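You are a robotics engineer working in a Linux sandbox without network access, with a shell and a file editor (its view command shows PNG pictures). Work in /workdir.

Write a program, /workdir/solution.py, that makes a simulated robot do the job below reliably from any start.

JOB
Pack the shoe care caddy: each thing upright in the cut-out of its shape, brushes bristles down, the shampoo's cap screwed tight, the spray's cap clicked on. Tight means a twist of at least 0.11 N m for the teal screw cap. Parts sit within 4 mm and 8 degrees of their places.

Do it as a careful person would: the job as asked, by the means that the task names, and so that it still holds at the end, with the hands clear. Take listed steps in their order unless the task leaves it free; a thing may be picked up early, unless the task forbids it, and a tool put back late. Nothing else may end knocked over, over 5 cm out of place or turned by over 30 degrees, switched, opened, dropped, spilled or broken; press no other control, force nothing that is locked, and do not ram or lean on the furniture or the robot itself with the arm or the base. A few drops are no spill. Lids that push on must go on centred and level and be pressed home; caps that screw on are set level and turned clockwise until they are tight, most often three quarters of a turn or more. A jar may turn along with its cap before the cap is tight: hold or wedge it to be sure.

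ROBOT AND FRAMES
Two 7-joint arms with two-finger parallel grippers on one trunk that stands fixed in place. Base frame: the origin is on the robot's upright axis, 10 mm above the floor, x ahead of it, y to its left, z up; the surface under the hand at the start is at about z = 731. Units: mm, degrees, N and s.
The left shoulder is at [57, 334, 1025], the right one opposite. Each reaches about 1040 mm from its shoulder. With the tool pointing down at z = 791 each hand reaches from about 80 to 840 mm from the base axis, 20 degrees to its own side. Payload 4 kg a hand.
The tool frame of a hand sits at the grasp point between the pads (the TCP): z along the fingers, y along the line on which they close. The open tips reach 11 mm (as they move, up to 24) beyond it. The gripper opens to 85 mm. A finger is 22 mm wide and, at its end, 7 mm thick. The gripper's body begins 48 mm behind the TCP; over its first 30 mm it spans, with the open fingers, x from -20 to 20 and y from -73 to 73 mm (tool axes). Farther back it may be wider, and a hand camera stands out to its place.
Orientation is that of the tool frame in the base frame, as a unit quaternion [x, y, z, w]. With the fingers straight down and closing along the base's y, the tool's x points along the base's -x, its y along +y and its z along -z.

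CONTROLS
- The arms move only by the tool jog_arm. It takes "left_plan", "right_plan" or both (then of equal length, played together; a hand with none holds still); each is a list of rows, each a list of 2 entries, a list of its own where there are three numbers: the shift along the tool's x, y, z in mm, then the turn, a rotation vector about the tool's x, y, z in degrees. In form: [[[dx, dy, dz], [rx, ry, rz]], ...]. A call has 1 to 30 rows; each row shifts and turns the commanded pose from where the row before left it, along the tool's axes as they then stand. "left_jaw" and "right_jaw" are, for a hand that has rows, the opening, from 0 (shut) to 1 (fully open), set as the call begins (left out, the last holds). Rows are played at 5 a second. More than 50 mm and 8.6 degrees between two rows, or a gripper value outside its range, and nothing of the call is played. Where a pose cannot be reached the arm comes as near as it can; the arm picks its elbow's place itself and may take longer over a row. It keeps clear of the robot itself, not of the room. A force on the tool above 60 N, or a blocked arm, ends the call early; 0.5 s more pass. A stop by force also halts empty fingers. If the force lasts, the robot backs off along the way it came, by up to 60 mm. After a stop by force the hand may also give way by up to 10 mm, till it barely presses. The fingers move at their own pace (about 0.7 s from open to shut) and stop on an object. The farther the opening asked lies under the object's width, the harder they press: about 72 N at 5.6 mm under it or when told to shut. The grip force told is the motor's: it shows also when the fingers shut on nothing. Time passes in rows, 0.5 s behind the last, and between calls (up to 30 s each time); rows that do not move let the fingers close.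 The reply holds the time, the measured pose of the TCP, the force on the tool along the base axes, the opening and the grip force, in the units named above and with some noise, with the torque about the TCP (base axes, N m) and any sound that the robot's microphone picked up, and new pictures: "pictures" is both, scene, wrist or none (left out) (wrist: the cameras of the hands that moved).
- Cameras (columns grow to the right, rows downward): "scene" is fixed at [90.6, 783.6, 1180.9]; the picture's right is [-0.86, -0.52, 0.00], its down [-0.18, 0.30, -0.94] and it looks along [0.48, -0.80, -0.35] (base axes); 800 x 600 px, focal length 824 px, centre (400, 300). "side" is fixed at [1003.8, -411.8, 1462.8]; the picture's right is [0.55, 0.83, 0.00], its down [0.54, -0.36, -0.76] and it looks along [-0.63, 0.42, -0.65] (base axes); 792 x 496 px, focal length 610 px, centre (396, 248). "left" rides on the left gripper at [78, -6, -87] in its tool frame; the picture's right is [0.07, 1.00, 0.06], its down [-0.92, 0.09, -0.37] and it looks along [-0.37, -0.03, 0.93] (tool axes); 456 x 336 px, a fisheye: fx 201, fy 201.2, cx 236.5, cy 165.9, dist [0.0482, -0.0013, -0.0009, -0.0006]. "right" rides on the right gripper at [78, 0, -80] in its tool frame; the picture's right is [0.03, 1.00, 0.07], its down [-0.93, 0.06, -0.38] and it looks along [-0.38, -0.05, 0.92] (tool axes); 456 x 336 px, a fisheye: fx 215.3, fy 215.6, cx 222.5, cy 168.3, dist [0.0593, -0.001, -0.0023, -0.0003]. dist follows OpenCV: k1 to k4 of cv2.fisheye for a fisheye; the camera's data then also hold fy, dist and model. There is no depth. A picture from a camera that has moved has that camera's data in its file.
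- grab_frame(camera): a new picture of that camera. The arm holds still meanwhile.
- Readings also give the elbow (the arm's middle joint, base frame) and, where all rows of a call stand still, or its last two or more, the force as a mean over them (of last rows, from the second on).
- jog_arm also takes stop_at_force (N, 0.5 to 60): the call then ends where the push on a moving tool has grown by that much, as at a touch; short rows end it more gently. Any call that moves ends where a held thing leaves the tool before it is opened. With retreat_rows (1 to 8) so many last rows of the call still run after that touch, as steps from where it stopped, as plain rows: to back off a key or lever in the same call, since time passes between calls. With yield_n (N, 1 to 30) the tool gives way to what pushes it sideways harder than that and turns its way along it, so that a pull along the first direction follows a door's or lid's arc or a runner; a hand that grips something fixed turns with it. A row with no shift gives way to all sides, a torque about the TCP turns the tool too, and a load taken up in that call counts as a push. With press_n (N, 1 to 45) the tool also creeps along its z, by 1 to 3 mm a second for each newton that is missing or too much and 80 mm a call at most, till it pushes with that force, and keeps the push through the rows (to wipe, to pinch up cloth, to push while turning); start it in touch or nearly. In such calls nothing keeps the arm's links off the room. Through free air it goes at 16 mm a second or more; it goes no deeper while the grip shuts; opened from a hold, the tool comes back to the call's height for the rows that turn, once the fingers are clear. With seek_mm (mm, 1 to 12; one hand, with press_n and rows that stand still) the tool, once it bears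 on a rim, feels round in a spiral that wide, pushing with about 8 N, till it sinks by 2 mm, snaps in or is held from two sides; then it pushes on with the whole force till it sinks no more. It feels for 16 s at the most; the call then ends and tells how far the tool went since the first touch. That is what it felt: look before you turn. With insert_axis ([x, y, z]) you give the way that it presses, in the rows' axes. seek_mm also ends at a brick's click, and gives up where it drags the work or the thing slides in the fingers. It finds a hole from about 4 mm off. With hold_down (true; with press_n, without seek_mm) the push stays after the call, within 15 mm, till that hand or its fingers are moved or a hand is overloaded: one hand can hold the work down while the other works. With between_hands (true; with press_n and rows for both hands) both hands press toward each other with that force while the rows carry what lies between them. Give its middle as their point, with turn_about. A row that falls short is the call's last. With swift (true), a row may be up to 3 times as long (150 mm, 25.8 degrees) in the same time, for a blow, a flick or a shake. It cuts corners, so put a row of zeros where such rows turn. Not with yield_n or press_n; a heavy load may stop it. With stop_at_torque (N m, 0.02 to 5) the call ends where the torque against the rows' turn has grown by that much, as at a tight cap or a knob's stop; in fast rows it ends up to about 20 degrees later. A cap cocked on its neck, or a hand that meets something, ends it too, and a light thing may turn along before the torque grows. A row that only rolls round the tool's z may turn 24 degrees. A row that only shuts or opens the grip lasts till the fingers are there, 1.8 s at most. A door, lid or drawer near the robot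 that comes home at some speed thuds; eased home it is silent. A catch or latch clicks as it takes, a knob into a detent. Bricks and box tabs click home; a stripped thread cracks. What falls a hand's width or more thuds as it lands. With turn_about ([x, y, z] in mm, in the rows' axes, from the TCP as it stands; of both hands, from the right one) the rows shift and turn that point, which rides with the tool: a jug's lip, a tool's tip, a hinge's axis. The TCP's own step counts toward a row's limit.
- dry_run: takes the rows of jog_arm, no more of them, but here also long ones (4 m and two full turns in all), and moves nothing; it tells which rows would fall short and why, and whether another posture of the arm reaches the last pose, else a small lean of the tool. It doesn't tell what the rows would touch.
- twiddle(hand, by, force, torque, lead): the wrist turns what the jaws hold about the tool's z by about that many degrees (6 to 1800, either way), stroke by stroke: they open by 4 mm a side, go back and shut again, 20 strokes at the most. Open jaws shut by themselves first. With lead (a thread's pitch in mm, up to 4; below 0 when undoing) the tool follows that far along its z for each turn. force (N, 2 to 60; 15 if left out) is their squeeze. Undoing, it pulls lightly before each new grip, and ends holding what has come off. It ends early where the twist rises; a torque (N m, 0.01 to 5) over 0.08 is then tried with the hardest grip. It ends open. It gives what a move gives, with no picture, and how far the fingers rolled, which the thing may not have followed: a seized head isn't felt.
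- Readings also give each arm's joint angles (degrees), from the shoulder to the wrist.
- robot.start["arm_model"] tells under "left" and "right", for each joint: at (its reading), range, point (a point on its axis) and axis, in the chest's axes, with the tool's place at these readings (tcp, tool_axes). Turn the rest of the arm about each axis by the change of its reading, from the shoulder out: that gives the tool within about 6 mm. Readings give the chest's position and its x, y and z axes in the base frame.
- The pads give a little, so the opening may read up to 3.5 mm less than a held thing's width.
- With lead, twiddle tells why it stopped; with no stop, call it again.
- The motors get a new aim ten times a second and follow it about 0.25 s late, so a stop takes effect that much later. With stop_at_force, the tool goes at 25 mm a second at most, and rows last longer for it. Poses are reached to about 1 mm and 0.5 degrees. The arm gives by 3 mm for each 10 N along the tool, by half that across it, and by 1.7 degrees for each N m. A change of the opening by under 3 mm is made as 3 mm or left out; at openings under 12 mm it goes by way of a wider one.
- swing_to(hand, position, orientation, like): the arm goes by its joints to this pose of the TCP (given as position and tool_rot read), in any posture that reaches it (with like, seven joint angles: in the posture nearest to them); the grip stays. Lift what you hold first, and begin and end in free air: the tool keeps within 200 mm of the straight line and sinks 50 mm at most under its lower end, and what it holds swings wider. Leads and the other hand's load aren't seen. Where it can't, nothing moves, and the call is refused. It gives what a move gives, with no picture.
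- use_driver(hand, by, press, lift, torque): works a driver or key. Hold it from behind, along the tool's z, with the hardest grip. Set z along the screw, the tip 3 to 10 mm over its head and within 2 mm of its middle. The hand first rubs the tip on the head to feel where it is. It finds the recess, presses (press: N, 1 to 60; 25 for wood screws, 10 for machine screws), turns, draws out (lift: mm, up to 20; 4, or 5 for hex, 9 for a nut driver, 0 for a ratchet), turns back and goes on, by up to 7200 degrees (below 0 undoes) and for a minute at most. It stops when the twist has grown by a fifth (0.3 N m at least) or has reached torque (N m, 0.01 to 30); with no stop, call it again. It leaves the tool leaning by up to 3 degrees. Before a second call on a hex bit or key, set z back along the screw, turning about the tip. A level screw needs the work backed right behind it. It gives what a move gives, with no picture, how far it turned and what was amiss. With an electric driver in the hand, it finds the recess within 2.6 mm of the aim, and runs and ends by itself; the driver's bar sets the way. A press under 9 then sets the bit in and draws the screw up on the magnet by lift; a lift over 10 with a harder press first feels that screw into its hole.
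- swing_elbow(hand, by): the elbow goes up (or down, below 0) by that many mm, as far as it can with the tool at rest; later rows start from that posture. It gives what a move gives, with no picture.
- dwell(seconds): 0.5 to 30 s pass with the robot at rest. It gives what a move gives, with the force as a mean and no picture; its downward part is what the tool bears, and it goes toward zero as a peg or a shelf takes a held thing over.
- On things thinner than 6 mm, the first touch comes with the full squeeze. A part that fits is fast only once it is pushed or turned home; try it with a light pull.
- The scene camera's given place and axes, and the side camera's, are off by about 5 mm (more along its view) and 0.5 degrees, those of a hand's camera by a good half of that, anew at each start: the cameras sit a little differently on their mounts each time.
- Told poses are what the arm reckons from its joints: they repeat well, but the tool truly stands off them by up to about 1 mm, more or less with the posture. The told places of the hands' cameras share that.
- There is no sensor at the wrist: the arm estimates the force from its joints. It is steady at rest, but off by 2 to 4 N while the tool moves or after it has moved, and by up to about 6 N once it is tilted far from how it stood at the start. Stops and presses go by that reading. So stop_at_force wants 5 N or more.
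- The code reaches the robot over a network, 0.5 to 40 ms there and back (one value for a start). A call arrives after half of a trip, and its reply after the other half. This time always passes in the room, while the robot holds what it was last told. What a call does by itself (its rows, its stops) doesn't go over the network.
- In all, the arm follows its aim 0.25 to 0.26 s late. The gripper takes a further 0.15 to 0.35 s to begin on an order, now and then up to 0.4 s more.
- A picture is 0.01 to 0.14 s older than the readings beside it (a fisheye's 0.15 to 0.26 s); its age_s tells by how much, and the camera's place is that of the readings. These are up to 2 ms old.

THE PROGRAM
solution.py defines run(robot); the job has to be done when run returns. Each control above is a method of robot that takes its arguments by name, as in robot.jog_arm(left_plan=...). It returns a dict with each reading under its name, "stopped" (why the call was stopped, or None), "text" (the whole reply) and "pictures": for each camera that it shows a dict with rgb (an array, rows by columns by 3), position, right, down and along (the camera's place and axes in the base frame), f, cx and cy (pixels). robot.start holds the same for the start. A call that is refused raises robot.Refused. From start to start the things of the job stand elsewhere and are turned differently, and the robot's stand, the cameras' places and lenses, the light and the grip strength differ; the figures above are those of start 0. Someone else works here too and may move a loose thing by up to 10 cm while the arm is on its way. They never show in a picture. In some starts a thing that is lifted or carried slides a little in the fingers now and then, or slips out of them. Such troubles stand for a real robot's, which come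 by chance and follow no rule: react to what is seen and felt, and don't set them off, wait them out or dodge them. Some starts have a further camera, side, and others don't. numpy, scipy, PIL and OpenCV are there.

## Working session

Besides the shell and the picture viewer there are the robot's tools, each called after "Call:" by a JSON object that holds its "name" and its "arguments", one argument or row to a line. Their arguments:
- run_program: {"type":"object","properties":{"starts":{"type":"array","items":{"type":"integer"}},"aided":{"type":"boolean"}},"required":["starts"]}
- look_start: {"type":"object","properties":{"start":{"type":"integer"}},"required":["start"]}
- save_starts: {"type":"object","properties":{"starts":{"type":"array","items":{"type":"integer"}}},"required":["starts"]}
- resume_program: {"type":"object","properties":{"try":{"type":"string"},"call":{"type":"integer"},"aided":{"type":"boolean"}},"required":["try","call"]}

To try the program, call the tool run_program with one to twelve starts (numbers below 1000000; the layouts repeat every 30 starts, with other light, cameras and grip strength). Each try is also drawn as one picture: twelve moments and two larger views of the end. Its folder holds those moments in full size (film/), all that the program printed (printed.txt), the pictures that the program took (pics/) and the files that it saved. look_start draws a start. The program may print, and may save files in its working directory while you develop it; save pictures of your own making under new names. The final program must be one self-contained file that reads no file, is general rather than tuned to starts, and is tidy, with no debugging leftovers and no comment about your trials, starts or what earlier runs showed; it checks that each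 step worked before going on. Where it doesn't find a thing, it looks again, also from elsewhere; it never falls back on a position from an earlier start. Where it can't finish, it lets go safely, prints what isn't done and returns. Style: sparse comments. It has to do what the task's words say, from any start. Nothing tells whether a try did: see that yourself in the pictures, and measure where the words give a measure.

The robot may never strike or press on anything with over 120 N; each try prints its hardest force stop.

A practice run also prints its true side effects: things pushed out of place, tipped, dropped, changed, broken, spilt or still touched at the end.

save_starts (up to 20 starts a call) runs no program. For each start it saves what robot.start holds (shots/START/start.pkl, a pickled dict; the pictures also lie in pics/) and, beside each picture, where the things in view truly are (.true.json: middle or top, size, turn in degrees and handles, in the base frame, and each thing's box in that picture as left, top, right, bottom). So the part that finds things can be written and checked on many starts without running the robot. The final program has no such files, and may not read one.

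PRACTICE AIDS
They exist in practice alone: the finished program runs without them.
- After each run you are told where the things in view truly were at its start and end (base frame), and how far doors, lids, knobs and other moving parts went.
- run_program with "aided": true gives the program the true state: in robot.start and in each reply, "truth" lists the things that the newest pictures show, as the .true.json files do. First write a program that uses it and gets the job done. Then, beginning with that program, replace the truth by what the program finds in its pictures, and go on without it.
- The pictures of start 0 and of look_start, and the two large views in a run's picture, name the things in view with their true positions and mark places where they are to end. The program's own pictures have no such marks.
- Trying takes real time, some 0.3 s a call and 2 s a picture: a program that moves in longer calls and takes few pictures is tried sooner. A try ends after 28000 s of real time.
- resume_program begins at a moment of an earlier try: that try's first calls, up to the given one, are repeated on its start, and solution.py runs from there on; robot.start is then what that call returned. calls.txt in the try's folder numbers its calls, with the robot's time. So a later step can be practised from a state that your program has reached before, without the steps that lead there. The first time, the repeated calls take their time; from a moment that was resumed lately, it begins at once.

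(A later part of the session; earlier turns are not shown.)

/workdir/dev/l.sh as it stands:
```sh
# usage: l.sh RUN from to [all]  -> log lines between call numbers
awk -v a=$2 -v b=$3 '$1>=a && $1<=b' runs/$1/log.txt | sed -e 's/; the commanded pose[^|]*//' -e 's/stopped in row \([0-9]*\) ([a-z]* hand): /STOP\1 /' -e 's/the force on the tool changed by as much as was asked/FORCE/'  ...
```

```bash
cd /workdir; cat dev/m5_plan.py
```

```text
# ---------------------------------------------------------------- planning

JAW_ROOM = 14.0
MOST_LEAN = 58.0
EXTRA_STEP = 4.0
ROUND_STEP = 15
# Sideways margin, upward margin, and the cost of coming that near.
MARGINS = np.array([(2, 1.5, np.inf), (4, 2.3, 3), (10, 2.8, 1), (20, 3.2, 0.3)])
TOOL_TURNS = np.array([turn(at_height(lean, 0)) @ rz(yaw) @ DOWN for yaw in range(0, 360, 30)
                       for lean in [(0, 0), *ellipse(15, 15, 8), *ellipse(30, 30, 8)]])


class Relief:
    """How high the room is at each place, leaving out some things, for each of the margins."""

    def __init__(self, scene, without=()):
        self.scene = scene
        heights = np.full((600, 900), scene.board.p[2] - BOARD_THICKNESS * scene.scale, np.float32)
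        clutter = heights.copy()
        np.maximum.at(clutter, self.cells(scene.clutter), scene.clutter[:, 2] + 5)
        solids = [scene.board(at_height(rectangle(*scene.board_half), 0)),
                  scene.caddy.pose(at_height(CADDY_RIM, RIM_TOP - FOAM_TOP) * scene.scale),
                  scene.caddy.pose(at_height(CADDY_FOAM, 0) * scene.scale)]
        parts = [thing.pose(solid) for name, thing in scene.things.items() if name not in without
                 for solid in thing.shape.solids]
        for solid in solids + sorted(parts, key=lambda part: part[:, 2].max()):
            outline = cv2.convexHull(np.stack(self.cells(solid)[::-1], -1))
            cv2.fillConvexPoly(heights, outline, solid[:, 2].max())
        heights = np.maximum(heights, cv2.dilate(clutter, np.ones((5, 5))))
        self.tops = np.stack([cv2.dilate(heights, cv2.getStructuringElement(cv2.MORPH_ELLIPSE, (int(wide) + 1,) * 2))
                              + np.float32(high) for wide, high, _ in MARGINS], -1)

    @staticmethod
    def cells(points):
        return (np.clip(points[..., 0] / 2 + 0.5, 0, 599).astype(np.int32),
                np.clip(points[..., 1] / 2 + 450.5, 0, 899).astype(np.int32))

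    def depths(self, points):
        """How far the deepest of the points lies under the relief, for each of the margins."""
        return (self.tops[self.cells(points)] - points[..., 2:]).max(-2)

    def cost(self, points):
        """Cost of these points' nearness to what is known, and of their reach out over what is not."""
        beyond = self.scene.off_board(points) * (points[..., 2] < self.scene.board.p[2] + 300)
        return np.where(self.depths(points) > 0, MARGINS[:, 2], 0).sum(-1) + over(beyond.max(-1), 50) / 40

    def free_spots(self, count):
        points = Plan(self.scene.board, np.ceil(self.scene.board_half / 4).astype(int) + 4, 8.0).points
        free = (self.scene.off_board(points) < 0) & (self.depths(points[..., None, :])[..., 0] < 5)
        room, spots = ndimage.distance_transform_edt(free, 8.0), []
        while len(spots) < count and room.max() > 35:
            spots.append(points.reshape(-1, 3)[room.argmax()])
            room[norm(points - spots[-1]) < 70] = 0
        return spots


@dataclass
class Grasp:
    """The tool's pose in the thing's frame."""
    pose: Pose
    width: float
    cost: float


@lru_cache(maxsize=None)
def gripping_hand(width):
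    """The hand as it comes down around a thing, with its finger tips also where they are once shut."""
    tips = [box_points(*box, 8) for box in finger_boxes(width)[:2]]
    return np.concatenate([hand_points(min(width + JAW_ROOM, OPEN)), *tips])


@lru_cache(maxsize=None)
def grasps_of(name, scale):
    shape, grasps = shape_of(name, scale), []
    for across, x, z, cost in KINDS[name].grips:
        point = np.array([x, 0, z]) * scale
        width = shape.holds(point + np.arange(-45, 45, 0.1)[:, None] * across, 0).sum() * 0.1
        square = turn(swing(LEFT, across) if across[1] > -1 else 180 * UP) @ DOWN
        pad = np.array(list(product(np.arange(-9, 10), [width / 2], tip_reach(width) - np.arange(2, 30))))
        for lean, bite in product(range(-180, 180, 15), (8, 4, 0, -4)):
            R = turn(lean * across) @ square
            pose = Pose(point - R[:, 2] * (tip_reach(width) - bite), R)
            touching = pad[shape.holds(pose(pad), 0.3) & shape.holds(pose(pad * [1, -1, 1]), 0.3)]
            if len(touching) and width < OPEN - 4 and pose.inverse(shape.corners)[:, 2].min() > -35:
                contact, depth = norm(np.ptp(touching, axis=0)), tip_reach(width) - touching[:, 2].min()
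                if contact > 6 and depth > 5:
                    grasps.append(Grasp(pose, width, cost + (8 - bite) / 8 + over(12, contact) / 3 + over(9, depth) / 2))
    return grasps


def placed(points, p, R):
    return p[:, None] + points @ R.transpose(0, 2, 1)


def variants(name, pose):
    """The poses in which a thing looks the same; a round one starts with its y axis level."""
    symmetry = KINDS[name].symmetry
    first = heading(pose.R[2]) if not symmetry and 1 < pose.tilt < 179 else 0
    return [Pose(pose.p, pose.R @ rz(first + angle)) for angle in range(0, 360, symmetry or ROUND_STEP)]


@dataclass
class Move:
    """Who takes a thing how, and the variants of its pose that the grasp fits before and after."""
    cost: float
    arm: Arm
    grasp: Grasp
    start: Pose
    end: Pose


class Planner:
    """Finds the cheapest way of one thing to a goal, with stops on the board where they are needed."""

    def __init__(self, scene, arms, name, grasps=None, without=None):
        self.scene, self.arms, self.name, self.without = scene, arms, name, [name, without]
        self.grasps, self.relief = grasps or grasps_of(name, scene.scale), Relief(scene, self.without)
        # After a setback the choice is shaken up, so that the same grasp is not tried over and over.
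        setbacks = scene.setbacks[name]
        shake = np.random.default_rng(setbacks).uniform(0, 3 * min(setbacks, 4), len(self.grasps))
        self.own = np.array([grasp.cost for grasp in self.grasps]) + shake * (setbacks > 1)
        self.onward, self.next = np.full((len(arms), len(self.grasps)), np.inf), {}

    def costs(self, pose, relief=None, easy_lean=30):
        """For each arm, grasp and variant of the thing's pose, the cost of having the hand there."""
        frames = np.array([variant.R for variant in variants(self.name, pose)])
        p = pose.p + np.array([frames @ grasp.pose.p for grasp in self.grasps])
        R = np.array([frames @ grasp.pose.R for grasp in self.grasps])
        lean, slant = angle_between(R[..., 2], -UP), np.abs(angle_between(R[..., 1], UP) - 90)
        costs = np.array([arm.strain(p, R) + arm.strain(p + 30 * UP, R) + arm.crossing(p)
                          + turn_between(R, arm.aim.R) / 900 for arm in self.arms])
        costs += np.where((lean < MOST_LEAN) & (slant < 31), (lean / easy_lean) ** 1.5 + (slant / 12) ** 2, np.inf)
        widths = np.array([grasp.width for grasp in self.grasps])
        for width in set(widths):
            chosen = np.isfinite(costs).any(0) & (widths == width)[:, None]
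            if chosen.any():
                costs[:, chosen] += (relief or self.relief).cost(placed(gripping_hand(width), p[chosen], R[chosen]))
        return costs

    def goal_costs(self, pose):
        return self.costs(pose, Relief(self.scene, [*self.without, HOSTS.get(self.name)]), easy_lean=11)

    def offer(self, pose, costs, further):
        """Makes this pose the next place for the holds that reach a goal cheapest by way of it."""
        total, poses = costs.min(2) + self.own + further, variants(self.name, pose)
        for hold in zip(*np.nonzero(total < self.onward)):
            self.onward[hold], self.next[hold] = total[hold], poses[costs[hold].argmin()]

    def stands(self, start):
        """Poses on free parts of the board, no farther from upright than the thing is at the start."""
        kind = KINDS[self.name]
        turns = [rz(yaw) for yaw in range(0, kind.symmetry or 1, 30)]
        if start.tilt > 135:
            turns += [R @ DOWN for R in turns]
        if start.tilt > 45:
            turns += [rz(yaw) @ turn(swing(flank, -UP)) for flank in kind.flanks for yaw in range(0, 360, 45)]
        for spot, R in product(self.relief.free_spots(12), turns):
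            thing = Thing(self.name, self.scene.scale, Pose(spot, R))
            thing.pose += at_height(spot - thing.centre, spot[2] - thing.corners[:, 2].min())
            if self.scene.off_board(thing.corners).max() < -20 and self.relief.depths(thing.points + 5 * UP).max() < 0:
                yield thing.pose

    def add_goal(self):
        goal = self.scene.goal(self.name)
        room = Thing(self.name, self.scene.scale, goal).points
        room[:, 2] = np.maximum(room[:, 2], self.scene.caddy.pose.p[2] + 6)
        if self.name in HOSTS or self.relief.depths(room)[0] < 0:
            self.offer(goal, self.goal_costs(goal), 0)
        return self

    def add_stands(self, start, most_tilt=180):
        """Makes any free place a goal, except where the thing is."""
        for pose in self.stands(start):
            if norm(pose.p - start.p) > 40 and pose.tilt < most_tilt:
                self.offer(pose, self.costs(pose), norm(pose.p - start.p) / 200 + pose.tilt / 20)
        return self

    def add_stops(self, start):
        stops = [(pose, self.costs(pose)) for pose in self.stands(start)]
        for _, (pose, costs) in product(range(3), stops):
            detour = (norm(pose.p - start.p) + norm(pose.p - self.scene.caddy.pose.p)) / 400
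            self.offer(pose, costs, (costs.min(2) + self.onward).min() + EXTRA_STEP + detour)

    def best_end(self):
        return self.next.get(np.unravel_index(self.onward.argmin(), self.onward.shape))

    def choose(self, start):
        costs = self.costs(start)
        if (costs.min(2) + self.onward).min() > self.onward.min() + EXTRA_STEP:
            self.add_stops(start)
        costs += self.onward[..., None]
        arm, grasp, variant = np.unravel_index(costs.argmin(), costs.shape)
        return Move(costs.min(), self.arms[arm], self.grasps[grasp], variants(self.name, start)[variant],
                    self.next.get((arm, grasp)))

    def stroke(self, pose, steps):
        """The cheapest hold on a round thing in its place, and how far it can be turned clockwise with it."""
        costs = self.goal_costs(pose) + self.own[:, None]
        worst = np.maximum.accumulate([np.roll(costs, step, 2) for step in range(max(steps) + 1)])
        costs = np.array([worst[step] + 30 / (step + 1) for step in steps])
        step, arm, grasp, variant = np.unravel_index(costs.argmin(), costs.shape)
        start = variants(self.name, pose)[variant]
        return Move(costs.min(), self.arms[arm], self.grasps[grasp], start, start), steps[step] * ROUND_STEP

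    def meeting(self, arms, grasps, twin):
        """The thing's pose in the air at which two hands can hold it, each leaning toward the other."""
        tools = grasps[0].pose, twin @ grasps[1].pose
        first, second = (tool.R[:, 2] for tool in tools)
        if not 80 < angle_between(first, second) < 110:
            return None
        down, across = unit(first + second), unit(second - first) * np.sign(arms[0].shoulder[1])
        pose = Pose(np.array([480, 0, self.scene.board.p[2] + 230]), np.array([np.cross(down, across), across, -down]))
        if any(np.isinf(arm.strain(pose(tool.p), pose.R @ tool.R)) for arm, tool in zip(arms, tools)):
            return None
        hands = [tool(gripping_hand(grasp.width)) for tool, grasp in zip(tools, grasps)]
        return None if cKDTree(hands[0]).count_neighbors(cKDTree(hands[1]), 11) else pose

    def handover(self, start):
        """The moves of a giving and a taking hand that bring the thing to a goal, if there are any."""
        gives = self.costs(start) + self.own[:, None]
        costs = gives.min(2)[:, :, None] + self.onward[::-1, None]
        for index in np.argsort(costs, None)[:np.isfinite(costs).sum()]:
            side, give, take = np.unravel_index(index, costs.shape)
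            arms, grasps = (self.arms[side], self.arms[1 - side]), (self.grasps[give], self.grasps[take])
            for twin in variants(self.name, Pose(np.zeros(3), np.eye(3))):
                if air := self.meeting(arms, grasps, twin):
                    start = variants(self.name, start)[gives[side, give].argmin()]
                    return (Move(0, arms[0], grasps[0], start, air),
                            Move(0, arms[1], grasps[1], air @ twin, self.next[1 - side, take]))
        return None

    def pinches(self, thing):
        """Rough grasps on whatever sticks out, for a thing that lies too awkwardly for its proper ones."""
        own, grasps = variants(self.name, thing.pose)[0].inverse, []
        pad = np.array(list(product(np.arange(-10, 11, 2), [0], np.arange(1, 22))))
        for R in rz(heading(thing.pose.R.T[np.abs(thing.pose.R[2]).argmin()])) @ TOOL_TURNS:
            top = Pose(thing.centre + R[:, 2] * ((thing.corners - thing.centre) @ R[:, 2]).min(), R)
            sides = [1e4 * (1 - thing.shape.first_hit(own(top(far * LEFT)), own(top(pad)), 0)) for far in (1e4, -1e4)]
            for bite in (4, 6, 9, 12, 16, 21):
                under, inner = pad[:, 2] <= bite, (pad[:, 2] <= bite - 2) & (np.abs(pad[:, 0]) < 9)
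                left, right = (side[under].max() for side in sides)
                if not 10 < left + right < OPEN - 8:
                    continue
                width, taper = round(left + right), left + right - sum(side[inner].max() for side in sides)
                skew = norm(pad[under & (sides[0] > left - 0.7), None] - pad[under & (sides[1] > right - 0.7)]).min() / width
                tool = top + R @ [0, (left - right) / 2, bite - tip_reach(width)]
                if taper < 2.2 and skew < 0.4 and np.isfinite(self.relief.cost(tool(gripping_hand(width)))):
                    grasps.append(Grasp(own @ tool, width, 2 * taper + 12 * skew + 20 / bite))
        return sorted(grasps, key=lambda grasp: grasp.cost)[:60]

    def drag(self, thing):
        """The move of shut finger tips on the thing's top that draws it to where it can be gripped, if any does."""
        tops = thing.pose(thing.shape.skin[thing.shape.normals[thing.shape.skin_faces] @ thing.pose.R[2] > 0.9])
        tops = sorted(tops[~thing.hides(thing.centre + 900 * UP, tops)], key=lambda top: norm((top - thing.centre)[:2]))
        tips, moves = [], []

        def hand_cost(arm, tool):
            return arm.strain(tool.p, tool.R) + arm.crossing(tool.p) + self.relief.cost(tool(hand_points(0)))

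        for arm, top, R in product(self.arms, tops[:12], TOOL_TURNS):
            tool = Pose(top - R[:, 2] * tip_reach(0), R)
            tips.append((hand_cost(arm, tool) + (180 - tool.tilt) / 15 + norm((top - thing.centre)[:2]) / 6, arm, tool))
        tips = sorted(tips, key=lambda tip: tip[0])[:20]
        for distance, way in product((20, 40, 60, 80, 110), at_height(ellipse(1, 1, 24), 0)):
            swept = thing.points + np.linspace(0, distance, 8)[:, None, None] * way
            snags = self.relief.depths(swept[..., None, :] + 4 * UP)[..., 0] > 0
            if (snags & ~snags[0]).mean(1).max() < 0.03:
                end = thing.pose + distance * way
                grip = (self.costs(end) + self.own[:, None]).min() + distance / 40
                moves += [Move(cost + grip + hand_cost(arm, tool + distance * way), arm,
                               Grasp(thing.pose.inverse @ tool, 0.0, 0), thing.pose, end) for cost, arm, tool in tips]
        return min((move for move in moves if np.isfinite(move.cost)), key=lambda move: move.cost, default=None)
```

```bash
cd /workdir; cat dev/m4_things.py; cat dev/tail_log.py
```

```text
# ---------------------------------------------------------------- things

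@lru_cache(maxsize=None)
def shape_of(name, scale):
    return Shape(KINDS[name].parts, scale)


@lru_cache(maxsize=None)
def resting_sides(name):
    """Directions in the thing's own frame that can point down while it rests; the first is its foot."""
    kind = KINDS[name]
    sides = rim_points(kind.outline, 1000)[1] if len(kind.outline) <= 6 else ellipse(1, 1, 4 if kind.symmetry else 360)
    return np.array([-UP, UP, *at_height(sides, 0)])


class Thing:
    def __init__(self, name, scale, pose):
        self.name, self.scale, self.pose = name, scale, pose
        self.kind, self.shape = KINDS[name], shape_of(name, scale)
        self.score, self.held = 0.0, False

    def at(self, pose):
        return Thing(self.name, self.scale, pose)

    @property
    def centre(self):
        return self.pose(self.shape.centre)

    @property
    def corners(self):
        return self.pose(self.shape.corners)

    @property
    def points(self):
        return self.pose(np.concatenate([self.shape.corners, self.shape.skin]))

    @property
    def flipped(self):
        return self.at(self.pose.turned(180 * self.pose.R[:, 1], self.centre))

    def hides(self, eye, points):
        hidden = norm(np.cross(unit(points - eye), self.centre - eye)) < self.shape.radius
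        if hidden.any():
            hidden[hidden] = self.shape.first_hit(self.pose.inverse(eye), self.pose.inverse(points[hidden])) < 1
        return hidden

    def colour_match(self, views, others, shifts=np.zeros((1, 3))):
        """For each shift of the pose, the share of the visible surface that has the right colour."""
        matched = total = 0
        for view in views:
            points, colours, weights = self.shape.surface(self.pose.inverse(view.pose.p))
            points = self.pose(points)
            weights = weights * view.sees(points, others)
            matched += likeness(sample(view.tone, view.project(points + shifts[:, None])), colours) @ weights
            total += weights.sum()
        return matched / max(total, 5)

    def unevenness(self, views, others):
        """Above 0 if the patches that should show a pattern do, below 0 if they are plain."""
        total = 0.0
        for view, (patch, normal) in product(views, self.kind.uneven):
            points = self.pose(patch)
            way = view.pose.p - points.mean(0)
            facing = dot(self.pose.R @ normal, unit(way))
            if facing > 0.3 and view.sees(points, others).all():
                shade, trend = np.log(sample(view.rgb, view.project(points))[:, 1] + 0.05), np.c_[patch, np.ones(len(patch))]
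                spread = np.std(shade - trend @ np.linalg.lstsq(trend, shade, rcond=None)[0])
                total += (min(spread, 0.2) - 0.06) * (facing * 200 / norm(way)) ** 2
        return total

    def slide(self, views, others):
        """Shifts the pose along its longest level axis, and across it, to where the colours match best."""
        spans = at_height((self.pose.R * np.ptp(self.shape.corners, axis=0)).T, 0)
        longest = spans[norm(spans).argmax()]
        for span in (0.4 * longest, 16 * unit(np.cross(longest, UP))):
            shifts = np.linspace(-span, span, 13)
            matches = self.colour_match(views, others, shifts) - norm(shifts) / 2000
            self.pose += shifts[matches.argmax()]
        return matches.max()

    def trace(self, view, reach, others):
        """Looks across the expected edges, within `reach` mm, for steps with the right colours."""
        points, across, inner, outer, weights = self.shape.contour(self.pose.inverse(view.pose.p))
        points, across = self.pose(points), across @ self.pose.R.T
        reach = max(round(2 * reach * view.picture['f'] / norm(self.centre - view.pose.p)) / 2, 1.5)
        pixels, offsets, span = view.profiles(points, across, reach)
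        tone, light = sample(view.tone, pixels), sample(view.light, pixels)
        inside, outside = likeness(tone, inner[:, None]), likeness(tone, outer[:, None])
        outside[outer == GROUND] = 1 - 0.7 * inside[outer == GROUND]
        strength = norm(slope(light))
        contrast = (strength / (light.mean(2) + 0.004) ** 0.55 / view.camera.grey.mean()) ** 2
        merit = contrast / (contrast + 0.005) * (0.15 + 0.85 * np.roll(inside, 3, 1) * np.roll(outside, -4, 1))
        offset, merit = best_peak(strength, merit * (1 - 0.3 * (offsets / reach) ** 2), offsets)
        return points, across, offset * span, merit, weights * view.sees(points, others) / 3, span

    def rate(self, views, others=()):
        """How well the pictures bear the pose out, from 0 to 1."""
        _, _, misses, merit, weights, span = map(np.concatenate, zip(*[self.trace(v, 2.0, others) for v in views]))
        edges = (merit * np.exp(-misses ** 2 / (span ** 2 + 1))) @ weights / max(weights.sum(), 5)
        self.score = float(np.sqrt(edges * self.colour_match(views, others)[0]))
        return self.score

    def fit(self, views, reaches, others=(), slack=(50, 50, 50, 50, 50, 50), axes=np.eye(3)):
        """Moves the pose onto the edges; slack is how far it may well be off along and about the axes."""
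        prior = np.kron(np.eye(2), axes.T) / np.array(slack)[:, None]
        first_centre, first_turn = self.centre, self.pose.R
        for reach in reaches:
            found = map(np.concatenate, zip(*[self.trace(view, reach, others) for view in views]))
            points, across, misses, merit, weights, span = found
            strayed = np.r_[self.centre - first_centre, turn_of(self.pose.R @ first_turn.T)]
            damping = np.diag([3 / reach] * 3 + [1.5 / reach] * 3)
            no_spin = np.r_[0, 0, 0, self.pose.R[:, 2]] * (self.kind.symmetry == 0)
            step = robust_step(rigid_rows(points, across, self.centre), misses, merit * weights / 4,
                               np.maximum(0.3 * span + 0.15, reach / 4), np.vstack([prior, damping, no_spin]),
                               np.r_[-prior @ strayed, np.zeros(7)])
            self.pose = self.pose.turned(step[3:], self.centre) + step[:3]
        return self


class Scene:
    """What is known of the work place."""

    def __init__(self, caddy, views):
        self.caddy, self.things, self.clutter = caddy, {}, np.zeros((0, 3))
        self.capped, self.setbacks = set(), Counter()
        self.find_board(views)

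    @property
    def scale(self):
        return self.caddy.scale

    def find_board(self, views):
        frame = Pose(at_height(self.caddy.pose.p, self.caddy.foot), np.eye(3))
        plan = Plan(frame, (192, 256), 5.0)
        edges = plan.mean_edges(views, 0.03)
        yaw = plan.match(edges, [BOARD], range(0, 180, 2), self.scale * np.linspace(0.92, 1.08, 7))[2]
        sizes = self.scale * np.array(list(product(np.linspace(0.9, 1.1, 11), repeat=2)))
        fits = [plan.match(edges, [BOARD * size], yaw + np.arange(-2, 3)) for size in sizes]
        best = np.argmax([fit[0] for fit in fits])
        self.board = Pose(frame(at_height(fits[best][1], 0)), rz(fits[best][2]))
        self.board_half = BOARD[0] * sizes[best]

    def off_board(self, points):
        return (np.abs(self.board.inverse(points)[..., :2]) - self.board_half).max(-1)

    def off_caddy(self, points):
        return (np.abs(self.caddy.pose.inverse(points)[..., :2]) - CADDY_RIM[0] * self.scale).max(-1)

    def ground(self, points):
        level = self.board.p[2] - BOARD_THICKNESS * self.scale * (self.off_board(points) > 0)
        return np.where(self.off_caddy(points) < 0, self.caddy.pose.p[2], level)

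    def around(self, name):
        return [self.caddy, *(other for other in self.things.values() if other.name != name)]

    def goal(self, name):
        if name not in HOSTS:
            return self.caddy.seat(name)
        return Pose(self.things[HOSTS[name]].pose(UP * CAP_SEATS[name] * self.scale), self.caddy.pose.R)

    def in_place(self, thing, rise=0.0):
        """Whether the thing sits at its goal, or up to `rise` above it."""
        miss, symmetry = self.goal(thing.name).inverse @ thing.pose, thing.kind.symmetry
        askew = abs(wrap(heading(miss.R[:, 0]), symmetry)) if symmetry > 60 else 0
        return norm(miss(thing.shape.centre)[:2]) < 3.5 and -4 < miss.p[2] < 3.5 + rise and miss.tilt < 7 and askew < 7

    def follow_caddy(self, views, guess=None):
        """Fits the caddy's pose anew, and moves what it carries along; false if it isn't there."""
        before, things = self.caddy.pose, list(self.things.values())
        riders = {thing: before.inverse @ thing.pose for thing in things
                  if self.off_caddy(thing.centre) < 0 and not thing.held}

        def put(pose):
            self.caddy.pose = pose
            for thing, seat in riders.items():
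                thing.pose = pose @ seat

        put(guess or before)
        reaches = (8, 5, 3, 2, 1.5) if guess else (3, 2, 1.5)
        found = self.caddy.refit(views, reaches, things, {thing.name for thing in riders}) > 0.7
        put(self.caddy.pose if found else before)
        return found

    def find_clutter(self, views):
        """Points beside the board that look colourful in nearly every picture."""
        points = Plan(self.board, np.ceil((self.board_half + 230) / 4).astype(int), 8.0).points
        points = (points[self.off_board(points) > 12][:, None] + UP * np.arange(0, 320, 10.0)[:, None]).reshape(-1, 3)
        colourful, plain = np.zeros((2, len(points)))
        for view in views:
            mask = (norm(view.tone[..., :2]) > 0.075).astype(np.float32)
            for thing in self.things.values():
                outline = cv2.convexHull(view.project(thing.corners).round().astype(np.int32))
                cv2.polylines(cv2.fillConvexPoly(mask, outline, 0), [outline], True, 0, 5)
            pixels = view.project(points)
            seen, shown = sample(view.open_view, pixels), sample(mask, pixels)
            colourful, plain = colourful + seen * shown, plain + seen * (1 - shown)
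            points, colourful, plain = (values[plain < 2.5] for values in (points, colourful, plain))
        points = points[colourful > 3.5 + 4 * plain]
        _, column, filled = np.unique(points[:, :2], axis=0, return_inverse=True, return_counts=True)
        self.clutter = points[filled[column] * 35 > points[:, 2] - self.board.p[2]]

    def best_views(self, point, views, count, others=()):
        """Near pictures that show the point from different sides."""
        probes = point + 25 * np.concatenate([np.eye(3), -np.eye(3)[:2]])
        worth = np.array([view.sees(probes, others).mean() ** 3 / norm(view.pose.p - point) for view in views])
        ways, chosen = np.array([view.pose.p - point for view in views]), []
        while len(chosen) < count and worth.max() > 1e-4:
            best = worth.argmax()
            chosen.append(views[best])
            worth *= np.clip(angle_between(ways, ways[best]) / 40, 0.25, 1)
            worth[best] = 0
        return chosen

    def spots(self, name, views, count):
        """Places where the thing's colours show in all the pictures at once."""
        plan = Plan(self.board, np.ceil((self.board_half + 130) / 3).astype(int), 6.0)
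        heights = np.arange(9, max(KINDS[name].mark[1], 20) + 12, 9) * self.scale
        points = at_height(plan.points, self.ground(plan.points))[:, :, None] + UP * heights[:, None]
        total, weight = np.zeros((2, *points.shape[:3]))
        for view in views:
            pixels = view.project(points)
            trust = sample(view.open_view, pixels) * (300 / norm(points - view.pose.p)) ** 2
            mask = np.max([likeness(view.tone, COLOUR_INDEX[colour]) for colour in KINDS[name].mark[0]], axis=0)
            total, weight = total + trust * sample(mask, pixels), weight + trust
        votes = (total / (weight + 0.3)) ** 2
        votes = ndimage.gaussian_filter(votes, (1.5, 1.5, 0.7)) - 0.7 * ndimage.gaussian_filter(votes, (7, 7, 0.7))
        best, found = votes.max(2) * (1 - ramp(self.off_board(plan.points), 0, 250)), []
        while len(found) < count and best.max() > 0.03:
            cell = np.unravel_index(best.argmax(), best.shape)
            found.append(points[cell][votes[cell].argmax()])
            best[norm(plan.points - plan.points[cell]) < 45] = 0
        return found

    def rest(self, thing):
        """The thing laid flat on the side that is nearest to being down."""
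        sides = resting_sides(thing.name) @ thing.pose.R.T
        tip = swing(sides[sides[:, 2].argmin()], -UP)
        return thing.at(thing.pose.turned(tip, thing.centre)), norm(tip)

    def propped(self, thing):
        """Whether there is anything at hand that the thing could lean on."""
        brink, points = self.off_board(thing.corners), thing.points
        return (brink.min() < 8 and brink.max() > -8 or self.off_caddy(points).min() < 5
                or any(other.shape.holds(other.pose.inverse(points), 4).any() for other in self.around(thing.name)[1:]))

    def settle(self, thing, views, reaches=(6, 6, 4, 3, 2)):
        """The pose after a free fit, or level on the ground where the pictures allow that as well."""
        others = self.around(thing.name)
        free = thing.at(thing.pose).fit(views, reaches, others)
        level, tip = self.rest(free)
        free.rate(views, others)
        if tip > 14:
            return free
        drop = self.ground(level.centre) - level.corners[:, 2].min()
        level.pose += UP * drop * (abs(drop) < 5)
        level.fit(views, (3, 2), others, (50, 50, 0.3, 0.01, 0.01, 50)).rate(views, others)
        return level if level.score > free.score - (0.05 if self.propped(free) else 0.2) else free

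    def guesses(self, name, spot):
        kind, sides = KINDS[name], resting_sides(name)
        distinct = 2 + max((len(sides) - 2) * kind.symmetry // 360, 1)
        for side in sides[:distinct]:
            group = []
            for yaw in range(0, (kind.symmetry or 1) if side[2] else 360, 20):
                R = rz(yaw) @ (turn([180, 0, 0]) if side[2] > 0 else turn(swing(side, -UP)))
                thing = Thing(name, self.scale, Pose(spot - R[:, 2] * kind.mark[1] * self.scale, R))
                thing.pose += UP * (self.ground(thing.centre) - thing.corners[:, 2].min())
                group.append(thing)
            yield group

    def identify(self, name, spot, views):
        """The pose near a spot that best explains the pictures."""
        others = self.around(name)
        views, found = self.best_views(spot, views, 5, others), []
        for group in self.guesses(name, spot) if views else ():
            matches = np.array([thing.slide(views[:3], others) for thing in group])
            tried = [group[i] for i in np.argsort(-matches)[:4] if matches[i] > 0.2]
            for thing in tried:
                thing.fit(views[:3], (12, 9, 6, 4), others, (50, 50, 8, 8, 8, 50)).rate(views[:3], others)
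            if tried:
                found.append(self.settle(max(tried, key=lambda thing: thing.score), views))
                if found[0].score > 0.68 and found[0].pose.tilt < 1:
                    break
        return max(found, key=self.belief, default=None)

    def belief(self, thing):
        """The score, less what speaks against the pose."""
        lift = thing.corners[:, 2].min() - self.ground(thing.corners).min()
        sink = 18 if self.off_caddy(thing.centre) < 0 else 7
        afloat = 0 if thing.name in HOSTS and lift > 60 else over(lift, 17) + over(-lift, sink)
        joined = [{cap, HOSTS[cap]} for cap in self.capped]
        clash = max((other.shape.holds(other.pose.inverse(thing.pose(thing.shape.skin)), 1).mean()
                     for other in self.around(thing.name)[1:] if {thing.name, other.name} not in joined), default=0)
        return (thing.score - 0.04 * (thing.pose.tilt > 45) - 0.03 * (thing.pose.tilt > 135) - clash
                - over(self.off_board(thing.centre), 40) / 800 - afloat / 60)

    def search(self, name, views, rejected=()):
        found = []
        for spot in self.spots(name, views, 8):
            thing = self.identify(name, spot, views)
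            if thing and all(norm(thing.centre - other.centre) > 20 for other in rejected):
                found.append(thing)
                if self.belief(thing) > 0.68:
                    break
        return max(found, key=self.belief, default=None)

    def right_way(self, thing, views, before):
        """Settles which end is the top, where the outline leaves that open."""
        flipped, others = thing.flipped, self.around(thing.name)
        if thing.kind.uneven or thing.name == 'eraser':
            gain = flipped.unevenness(views, others) - thing.unevenness(views, others)
            gain += (turn_between(thing.pose.R, before.R) - turn_between(flipped.pose.R, before.R)) / 30000
            if gain > 0.03 * thing.pose.R[2, 2]:
                thing.pose = flipped.pose
        return thing


# ---- dev logger
import pickle as _pk, traceback as _tb, time as _time, sys as _sys, functools as _ft
np.set_printoptions(suppress=True, precision=2, linewidth=220)
_TN={'shampoo':'shoe shampoo bottle','spray can':'rain guard spray can','whitener stick':'whitener stick','lace packet':'red lace packet','sole brush':'long sole brush','oval brush':'oval soft brush','eraser':'yellow suede eraser','wax tin':'leather wax tin','screw cap':'teal screw cap','spray cap':'white spray cap'}
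_REC, _TRUTH, _G, _LOG, _EV = [], {}, {'n': 0, 't': 0}, [], []
_print = print
def _log(*a):
    _LOG.append('%4d %6.1f ' % (_G['n'], _G['t']) + ' '.join(str(x) for x in a))
def print(*a):
    _log('#', *a); _EV.append(' '.join(str(x) for x in a)[:110])
_call = Rig.call
def _rcall(self, control, **a):
    try:
        r = _call(self, control, **a)
    except self.robot.Refused as e:
        _log('! REFUSED', control, e); _EV.append('refused ' + control); raise
    _G['n'] += 1; _G['t'] = r.get('time_s', _G['t'])
    _TRUTH.update({t['name']: t for t in r.get('truth') or []})
    if control == 'grab_frame':
        arm = self.arms[a['camera'] == 'right']; pic = dict(r['pictures'][a['camera']]); pic.pop('rgb')
        sc = _G['job'].scene
        _REC.append(dict(n=_G['n'], side=arm.side, pic=pic, tool=(arm.pose.p, arm.pose.R), opening=arm.opening, truth=dict(_TRUTH),
                         things={k: (t.pose.p, t.pose.R) for k, t in sc.things.items()} if sc else {}, cad=(sc.caddy.pose.p, sc.caddy.pose.R) if sc else None,
                         hold=arm.hold and (arm.hold.thing.name, arm.hold.pose.p, arm.hold.pose.R)))
        _log('.   look', arm.side)
    else:
        side = a.get('hand') or ('left' if 'left_plan' in a else 'right' if 'right_plan' in a else _G.get('side', 'left')); _G['side'] = side
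        arm = self.arms[side == 'right']
        extra = [l[:150] for l in r['text'].split('\n') if not l.startswith(('left_', 'right_', 'chest', 'time_s', 'left joints', 'right joints'))]
        lean, yaw = lean_and_yaw(arm.pose.R); _G.setdefault('T', []).append(arm.read('torque')[2])
        opts = {k: round(v, 2) for k, v in a.items() if isinstance(v, (int, float))}
        _log('!  ' if extra else '.  ', control[:5], side[0], len(a.get(side + '_plan', ())), opts, arm.pose.p, 'yaw %.1f' % yaw, lean[:2].round(), 'F', arm.read('contact_force'), 'T', arm.read('torque'),
             'w', arm.opening, arm.read('grasp_force'), *extra, '| q', arm.read('joint angles').round())
        _EV.extend(l[:40] for l in extra if 'heard' in l or 'reach' in l or 'block' in l)
    return r
Rig.call = _rcall
def _err(th):
    t = _TRUTH.get(_TN[th.name]); s = '%s at %s tilt %.0f sc %.2f' % (th.name, th.centre.round(1), th.pose.tilt, th.score)
    if t: s += ' | err %s tilt %.0f yaw %.1f' % ((th.centre - t['centre']).round(1), t['tilt'], wrap(heading(th.pose.R[:, 0]) - t['yaw'], th.kind.symmetry) if th.kind.symmetry and t['tilt'] < 45 else 0)
    return s
def _wrap(cls, name, after=None, before=None):
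    f = getattr(cls, name)
    @_ft.wraps(f)
    def g(self, *a, **k):
        try:
            if before: _log('>', name, before(self, *a, **k))
        except Exception as e: _log('logger', name, e)
        r = f(self, *a, **k)
        try:
            if after: _log('<', name, after(r, self, *a, **k))
        except Exception as e: _log('logger', name, e)
        return r
    setattr(cls, name, g)
def _d(a, b):
    m = a.inverse @ b
    return '%s %s' % ((b.p - a.p).round(2), (a.R @ turn_of(m.R)).round(1))
def _gap(arm, e):
    gap = arm.hold.thing.pose.p[2] - e.p[2]
    if gap > CAP_TRAVEL.get(arm.hold.thing.name, 0) + 3 or gap < -3: _EV.append('%s gap %.0f' % (arm.hold.thing.name[-6:], gap))
    return '%s gap %.1f off %s' % (arm.hold.thing.name, gap, (arm.hold.thing.pose.p - e.p)[:2])
def _miss(sc, th):
    if th.name in HOSTS and HOSTS[th.name] not in sc.things or sc.off_caddy(th.centre) > 0: return ''
    return 'goal miss %s' % (sc.goal(th.name).inverse @ th.pose).p.round(1)
_wrap(Lookout, 'examine', lambda r, s, lead: _err(r[0]) + ' belief %.2f ' % s.scene.belief(r[0]) + _miss(s.scene, r[0]))
_wrap(Lookout, 'track', lambda r, s, arm, th, v: _err(th))
_wrap(Lookout, 'sweep', before=lambda s, arm: arm.side)
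_wrap(Lookout, 'recover_caddy', lambda r, *a: (_EV.append('recover caddy %s' % r), r))
_wrap(Lookout, 'survey', lambda r, s: 'scale %.3f ' % s.scene.scale + ' '.join('%s %.2f' % (k[-5:], s.scene.belief(t)) for k, t in s.scene.things.items()))
_wrap(Caddy, 'refit', lambda r, s, v, *a: '%.2f n %d %s yaw %.2f' % (r, len(v), s.pose.p, heading(s.pose.R[:, 0])))
_wrap(Hold, 'follow', lambda r, s, v, *a: (r and _EV.append('slid %s %.0f' % (s.thing.name[-6:], norm(s.pose.p - s.first_pose.p))), '%s %s ' % (r, _d(s.first_pose, s.pose)) + _err(s.thing).split('|')[-1])[1])
_wrap(Job, 'lower', lambda r, s, arm, e: _gap(arm, e))
_wrap(Job, 'insert', lambda r, s, arm, e, sp: '%s gap %.1f' % (r, arm.hold.thing.pose.p[2] - e.p[2]))
_wrap(Job, 'holds_twist', lambda r, s, arm, *a: (_EV.append('twist %.2f' % (_G['T'][-2] - _G['T'][-1])), r))
_wrap(Job, 'press_home', before=lambda s, c: _EV.append('press home'))
_wrap(Job, 'advance', before=lambda s, n: '=== ' + n)
for _n in ('make_room', 'pass_over', 'draw_free', 'fish_out'):
    _wrap(Job, _n, lambda r, s, t, v, n=_n: (r and _EV.append(n + ' ' + t.name), r), lambda s, t, v: t.name)
_wrap(Job, 'review', lambda r, s: sorted(set(KINDS) - s.done))
_wrap(Job, 'reach_for', before=lambda s, th, m, v: '%s cost %.1f w %.1f grasp %s lean %.0f/%.0f end %s' % (m.arm.side, m.cost, m.grasp.width, m.grasp.pose.p.round(), angle_between((m.start @ m.grasp.pose).R[:, 2], -UP), angle_between((m.end @ m.grasp.pose).R[:, 2], -UP), m.end.p.round()))
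def _sinit(self, text):
    Exception.__init__(self, text); _log('! SETBACK', text); _EV.append('%d! %s' % (_G['n'], text.replace('the ', '').replace(' out of fingers', '')[:40]))
    _G['setbacks'] = _G.get('setbacks', 0) + 1 + 2 * ('not found' in text)
    if _G['setbacks'] > _LIMIT: raise RuntimeError('too many setbacks')
Setback.__init__ = _sinit
_LIMIT = 5
def _main(job):
    job.pack()
def run(robot):
    _TRUTH.update({t['name']: t for t in robot.start.get('truth') or []})
    t0 = _time.time(); job = _G['job'] = Job(robot)
    try:
        _main(job)
        job.finish()
    except Exception:
        _log(_tb.format_exc()); _EV.append(_tb.format_exc()[-90:])
    sc = job.scene
    _pk.dump(dict(rec=_REC, cams={a.side: (a.camera.fix.p, a.camera.fix.R, a.camera.grey) for a in job.arms},
                  scene=sc and dict(scale=sc.scale, cutouts=sc.caddy.cutouts, board=(sc.board.p, sc.board.R, sc.board_half), clutter=sc.clutter)), open('rec.pkl', 'wb'))
    open('log.txt', 'w').write('\n'.join(_LOG) + '\n')
    _print('calls %d t %.0f real %.0f cpu %.0f |' % (_G['n'], _G['t'], _time.time() - t0, _time.process_time()), ' | '.join(e + (lambda n: '*%d' % n if n > 1 else '')(len(list(g))) for e, g in __import__('itertools').groupby(_EV))[:900])
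```

```bash
cd /workdir; sed -n 248,286p dev/m6_task.py; sh dev/l.sh 022_start22 0 2000 | grep -n -i -E "SETBACK|spray can" | cut -c1-220 | head -40
```

```text
        self.lookout.send(arm, thing.pose @ grasp.pose + clear + 40 * UP, grasp.width + JAW_ROOM)
        self.lookout.track(arm, thing, views)
        arm.move(thing.pose @ grasp.pose + clear, rest=1)
        self.lookout.track(arm, thing, views)
        if arm.move(thing.pose @ grasp.pose, step=5, rest=1, stop_at_force=7)['stopped']:
            if arm.pose.p[2] - (thing.pose @ grasp.pose).p[2] > 3:
                raise Setback(f'the fingers met something on their way to the {thing.name}')
            arm.move(arm.aim + 2 * UP)
        else:
            self.lookout.track(arm, thing, views)
            arm.move(thing.pose @ grasp.pose, stop_at_force=7)

    def grip(self, arm, thing, width):
        arm.set_jaw(width - thing.kind.squeeze)
        if not arm.grips(width):
            raise Setback(f'the fingers did not close on the {thing.name}')

    def take_hold(self, arm, thing, grasp):
        # The pads centre and square the thing; along them it stays where it was.
        miss = arm.pose.inverse @ thing.pose @ grasp.pose
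        pose = Pose(miss.p * [1, 0, 1], turn(turn_of(miss.R) * LEFT)) @ grasp.pose.inverse
        arm.hold, thing.held = Hold(thing, grasp.width, pose, arm.look(), self.scene.around(thing.name)), True
        for names in (self.done, self.fastened, self.scene.capped):
            names.discard(thing.name)

    def pick(self, thing, move, views):
        self.reach_for(thing, move, views)
        self.grip(move.arm, thing, move.grasp.width)
        self.take_hold(move.arm, thing, move.grasp)

    def still_held(self, arm):
        hold = arm.hold
        hold.thing.pose = arm.pose @ hold.pose
        if not arm.grips(hold.width):
            arm.hold, hold.thing.held = None, False
            hold.thing.pose += UP * (self.scene.ground(hold.thing.centre) - hold.thing.corners[:, 2].min())
            raise Setback(f'the {hold.thing.name} slipped out of the fingers')

    def carry(self, arm, end):
52: 170 340.2 ! SETBACK the wax tin slipped out of the fingers
150: 447 878.0 > advance === spray can
151: 453 888.0 < examine spray can at [ 705.9 -401.5 727.3] tilt 0 sc 0.68 | err [-1.1 0.5 -0.7] tilt 0 yaw 0.0 belief 0.68 
153: 455 890.7 < track spray can at [ 706. -401.5 727.5] tilt 0 sc 0.68 | err [-1. 0.5 -0.5] tilt 0 yaw 0.0
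154: 457 891.8 < track spray can at [ 706. -401.5 727.6] tilt 0 sc 0.68 | err [-1. 0.5 -0.4] tilt 0 yaw 0.0
155: 459 894.8 < track spray can at [ 706. -401.6 727.7] tilt 0 sc 0.68 | err [-1. 0.4 -0.3] tilt 0 yaw 0.0
156: 468 907.4 ! SETBACK the spray can slipped out of the fingers
157: 468 907.4 > advance === spray can
159: 474 918.4 < examine spray can at [ 682.3 -344. 692.3] tilt 90 sc 0.24 | err [-170.7 -246. 10.3] tilt 90 yaw 0.0 belief 0.20 
163: 514 1008.8 < examine spray can at [851.8 -98.6 681.3] tilt 90 sc 0.54 | err [-1.2 -0.6 -0.7] tilt 90 yaw 0.0 belief 0.47 
164: 514 1008.8 > pass_over spray can
166: 514 1008.8 > make_room spray can
168: 514 1008.8 > fish_out spray can
170: 514 1008.8 > draw_free spray can
172: 514 1008.8 ! SETBACK there is no way to take the spray can to its place
173: 514 1008.8 > advance === spray can
174: 530 1072.7 < examine spray can at [851.9 -98.6 681.4] tilt 90 sc 0.54 | err [-1.1 -0.6 -0.6] tilt 90 yaw 0.0 belief 0.47 
175: 530 1072.7 > pass_over spray can
177: 530 1072.7 > make_room spray can
179: 530 1072.7 > fish_out spray can
181: 530 1072.7 > draw_free spray can
183: 530 1072.7 ! SETBACK there is no way to take the spray can to its place
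184: 530 1072.7 > advance === spray can
185: 546 1136.2 < examine spray can at [852. -98.6 681.3] tilt 90 sc 0.53 | err [-1. -0.6 -0.7] tilt 90 yaw 0.0 belief 0.46 
186: 546 1136.2 > pass_over spray can
188: 546 1136.2 > make_room spray can
190: 546 1136.2 > fish_out spray can
192: 546 1136.2 > draw_free spray can
194: 546 1136.2 ! SETBACK there is no way to take the spray can to its place
195: 546 1136.2 > advance === spray can
196: 562 1197.7 < examine spray can at [851.8 -98.7 681.1] tilt 90 sc 0.54 | err [-1.2 -0.7 -0.9] tilt 90 yaw 0.0 belief 0.47 
197: 562 1197.7 > pass_over spray can
199: 562 1197.7 > make_room spray can
201: 562 1197.7 > fish_out spray can
203: 562 1197.7 > draw_free spray can
205: 562 1197.7 ! SETBACK there is no way to take the spray can to its place
206: 562 1197.7 > advance === spray can
207: 578 1258.8 < examine spray can at [852.2 -98.6 681.4] tilt 90 sc 0.52 | err [-0.8 -0.6 -0.6] tilt 90 yaw 0.0 belief 0.45 
211: 609 1324.8 < examine spray can at [ 656.8 -349.1 692.3] tilt 90 sc 0.24 | err [-196.2 -251.1 10.3] tilt 90 yaw 0.0 belief 0.20 
215: 640 1393.2 < examine spray can at [ 658.7 -407.6 727.2] tilt 0 sc 0.16 | err [-194.3 -309.6 45.2] tilt 90 yaw 0.0 belief 0.16 
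```

```bash
cd /workdir; cat /tmp/f.py; cat dev/rec.py; grep -n "KINDS = " -A62 dev/m2_shapes.py | cut -c1-200
```

```text
import sys; sys.path.insert(0,'/workdir/dev')
from offline import *
from rec import Rec
r=Rec('022_start22'); sc=r.scene(520); rig=Rig(FakeRobot(22)); name='spray can'; th=sc.things[name]
R=Relief(sc,[name]); im=R.tops[...,0]; c=R.cells(th.centre)
im=np.clip((im-sc.board.p[2]+20)*1.5,0,255).astype(np.uint8); im=cv2.cvtColor(im,cv2.COLOR_GRAY2BGR)
im[R.cells(th.points)]=(0,0,255)
im=im[c[0]-112:c[0]+56,c[1]-84:c[1]+84]
ns=r.ns(500,514)
cv2.imwrite('/tmp/can22.png',np.hstack([cv2.resize(im[::-1,::-1],None,fx=2,fy=2,interpolation=cv2.INTER_NEAREST)]+[r.view(n).picture['rgb'][...,::-1] for n in ns[1:4:2]]))
print(th.pose.R.round(2),[(a.shoulder.round(),a.reach,a.hand) for a in rig.arms])
from replay import *
class Rec:
    def __init__(s,run):
        s.run='runs/'+run; d=s.d=pickle.load(open(s.run+'/rec.pkl','rb')); s.r={x['n']:x for x in d['rec']}; s.cams={}
        s.files=dict(zip(s.r,sorted((f for f in glob.glob(s.run+'/pics/*.png') if '/000_' not in f),key=lambda f:int(os.path.basename(f).split('_')[0]))))
        for k,(p,R,g) in d['cams'].items():
            c=s.cams[k]=Camera(None); c.fix=Pose(p,R); c.grey=g
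    def view(s,n):
        x=s.r[n]; pic=dict(x['pic']); pic['rgb']=np.ascontiguousarray(cv2.imread(s.files[n])[...,::-1])
        return View(s.cams[x['side']],pic,Pose(*x['tool']),x['opening'])
    def ns(s,a,b): return [n for n in s.r if a<=n<=b]
    def views(s,a,b): return [s.view(n) for n in s.ns(a,b)]
    def scene(s,n):
        n=min(k for k in s.r if k>=n); x=s.r[n]; d=s.d['scene']; sc=Scene.__new__(Scene)
        sc.caddy=Caddy(Pose(*x['cad']),d['scale']); sc.caddy.cutouts=d['cutouts']; sc.board=Pose(*d['board'][:2]); sc.board_half=d['board'][2]; sc.clutter=d['clutter']; sc.capped=set(); sc.setbacks=Counter()
        sc.things={k:Thing(k,d['scale'],Pose(*v)) for k,v in x['things'].items()}
        return sc
107:KINDS = {
108-    'eraser': Kind(
109-        [prism(WEDGE, 0, 33.9, 'yellow')], 360, (['yellow'], 17),
110-        [(LEFT, 0, 25, 0), (-LEFT, 0, 25, 0), (UP, 0, 17, 2), (-UP, 0, 17, 2)], squeeze=5.0,
111-        flanks=((1, 0.1, 0), (-1, 0.1, 0), LEFT)),
112-    'oval brush': Kind(
113-        [prism(OVAL, 19.6, 33.3, 'brown') + [(36, grown(OVAL, -2.7), 'brown')],
114-         prism(grown(OVAL, -3.4), 0, 19.6, 'bristle')], 180, (['brown'], 27),
115-        [(LEFT, 0, 27, 0), (LEFT, 8, 27, 3), (LEFT, -8, 27, 3), (AHEAD, 0, 26, 5), (UP, 25, 18, 2), (-UP, 25, 18, 2)],
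116-        flanks=(LEFT,)),
117-    'sole brush': Kind(
118-        [prism(BLOCK, 19.8, 34, 'tan') + [(36, grown(BLOCK, -2), 'tan')],
119-         prism(grown(BLOCK, -5), 0, 19.8, 'black')], 180, (['tan'], 27),
120-        [(LEFT, 0, 28, 0), (LEFT, 22, 28, 2), (LEFT, -22, 28, 2), (UP, 22, 18, 2), (-UP, 22, 18, 2)],
121-        flanks=(LEFT,)),
122-    'wax tin': Kind(
123-        [[(0, circle(25.7), 'gold'), (29.4, circle(26.7), 'gold'), (30.2, circle(25.9), 'gold'),
124-          (30.3, circle(21.8), 'green')]], 0, (['green', 'gold'], 15),
125-        [(LEFT, 0, 26, 0), (LEFT, 0, 14, 2)]),
126-    'whitener stick': Kind(
127-        [prism(ellipse(13.4, 13.4, 6) @ rz(30)[:2, :2], 0, 48.6, 'white'),
128-         prism(circle(10.9), 48.6, 78, 'teal')], 60, (['teal'], 64),
129-        [(AHEAD, 0, 41, 0), (LEFT, 0, 66, 4), (LEFT, 0, 36, 5)]),
130-    'lace packet': Kind(
131-        [prism(rectangle(16.6, 16.6), 0, 56.1, 'red')], 90, (['red'], 28),
132-        [(LEFT, 0, 42, 0), (LEFT, 0, 26, 1.5)], squeeze=2.3, uneven=lettering(16.6, 33, 51)),
133-    'shampoo': Kind(
134-        [[(0, BOTTLE, 'orange'), (21.7, BOTTLE, 'label'), (67.8, BOTTLE, 'orange'), (71.5, BOTTLE, 'orange'),
135-          (83, BOTTLE * 0.835, 'orange'), (87.1, BOTTLE * 0.62, 'orange')],
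136-         prism(circle(8), 87.1, 100.2, 'orange')], 180, (['orange'], 80),
137-        [(LEFT, 0, 62, 0), (LEFT, 0, 32, 2), (AHEAD, 0, 62, 4), (AHEAD, 0, 32, 6)], flanks=(AHEAD, LEFT)),
138-    'screw cap': Kind(
139-        [prism(circle(12.6), 0, 17, 'teal')], 0, (['teal'], 9),
140-        [(LEFT, 0, 11.5, 0), (LEFT, 0, 7, 2)], uneven=mouth(10)),
141-    'spray can': Kind(
142-        [[(0, circle(17.5), 'steel'), (1.5, circle(19.9), 'blue'), (86.1, circle(19.9), 'steel'),
143-          (92, circle(17), 'steel')],
144-         prism(circle(17), 92, 99.6, 'steel') + [(104.6, circle(7), 'steel')],
145-         prism(circle(5.6), 104.6, 115.3, 'white')], 0, (['blue'], 45),
146-        [(LEFT, 0, 75, 0), (LEFT, 0, 48, 2)]),
147-    'spray cap': Kind(
148-        [prism(circle(19.6), 0, 29, 'white')], 0, (['white'], 15),
149-        [(LEFT, 0, 18, 0), (LEFT, 0, 12, 2)], squeeze=2.0, uneven=mouth(16.5)),
150-}
151-HOSTS = {'screw cap': 'shampoo', 'spray cap': 'spray can'}
152-CAP_SEATS = {'screw cap': 88.0, 'spray cap': 91.0}
153-CAP_TRAVEL = {'screw cap': 6.0, 'spray cap': 4.5}
154-PITCH = 3.0
155-BOARD, CADDY_RIM, CADDY_FOAM = rectangle(390, 175), rectangle(140, 95), rectangle(131.8, 86.9)
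156-RIM_TOP, FOAM_TOP, CUT_FLOOR, CUT_PLAY, BOARD_THICKNESS = 28.0, 26.0, 12.2, 1.0, 12.0
157-
158-
159-class Shape:
160-    def __init__(self, parts, scale):
161-        self.faces, self.colours, self.first, self.solids, edges = [], [], [], [], []
162-        for part in parts:
163-            rings = [at_height(outline, z) * scale for z, outline, _ in part]
164-            count, base = len(rings[0]), len(self.faces)
165-            self.first.append(base)
166-            self.solids.append(np.concatenate(rings))
167-            self.faces += [rings[0][::-1], rings[-1]]
168-            self.colours += [part[0][2], part[-1][2]]
169-            for level, ring in enumerate(rings):
```

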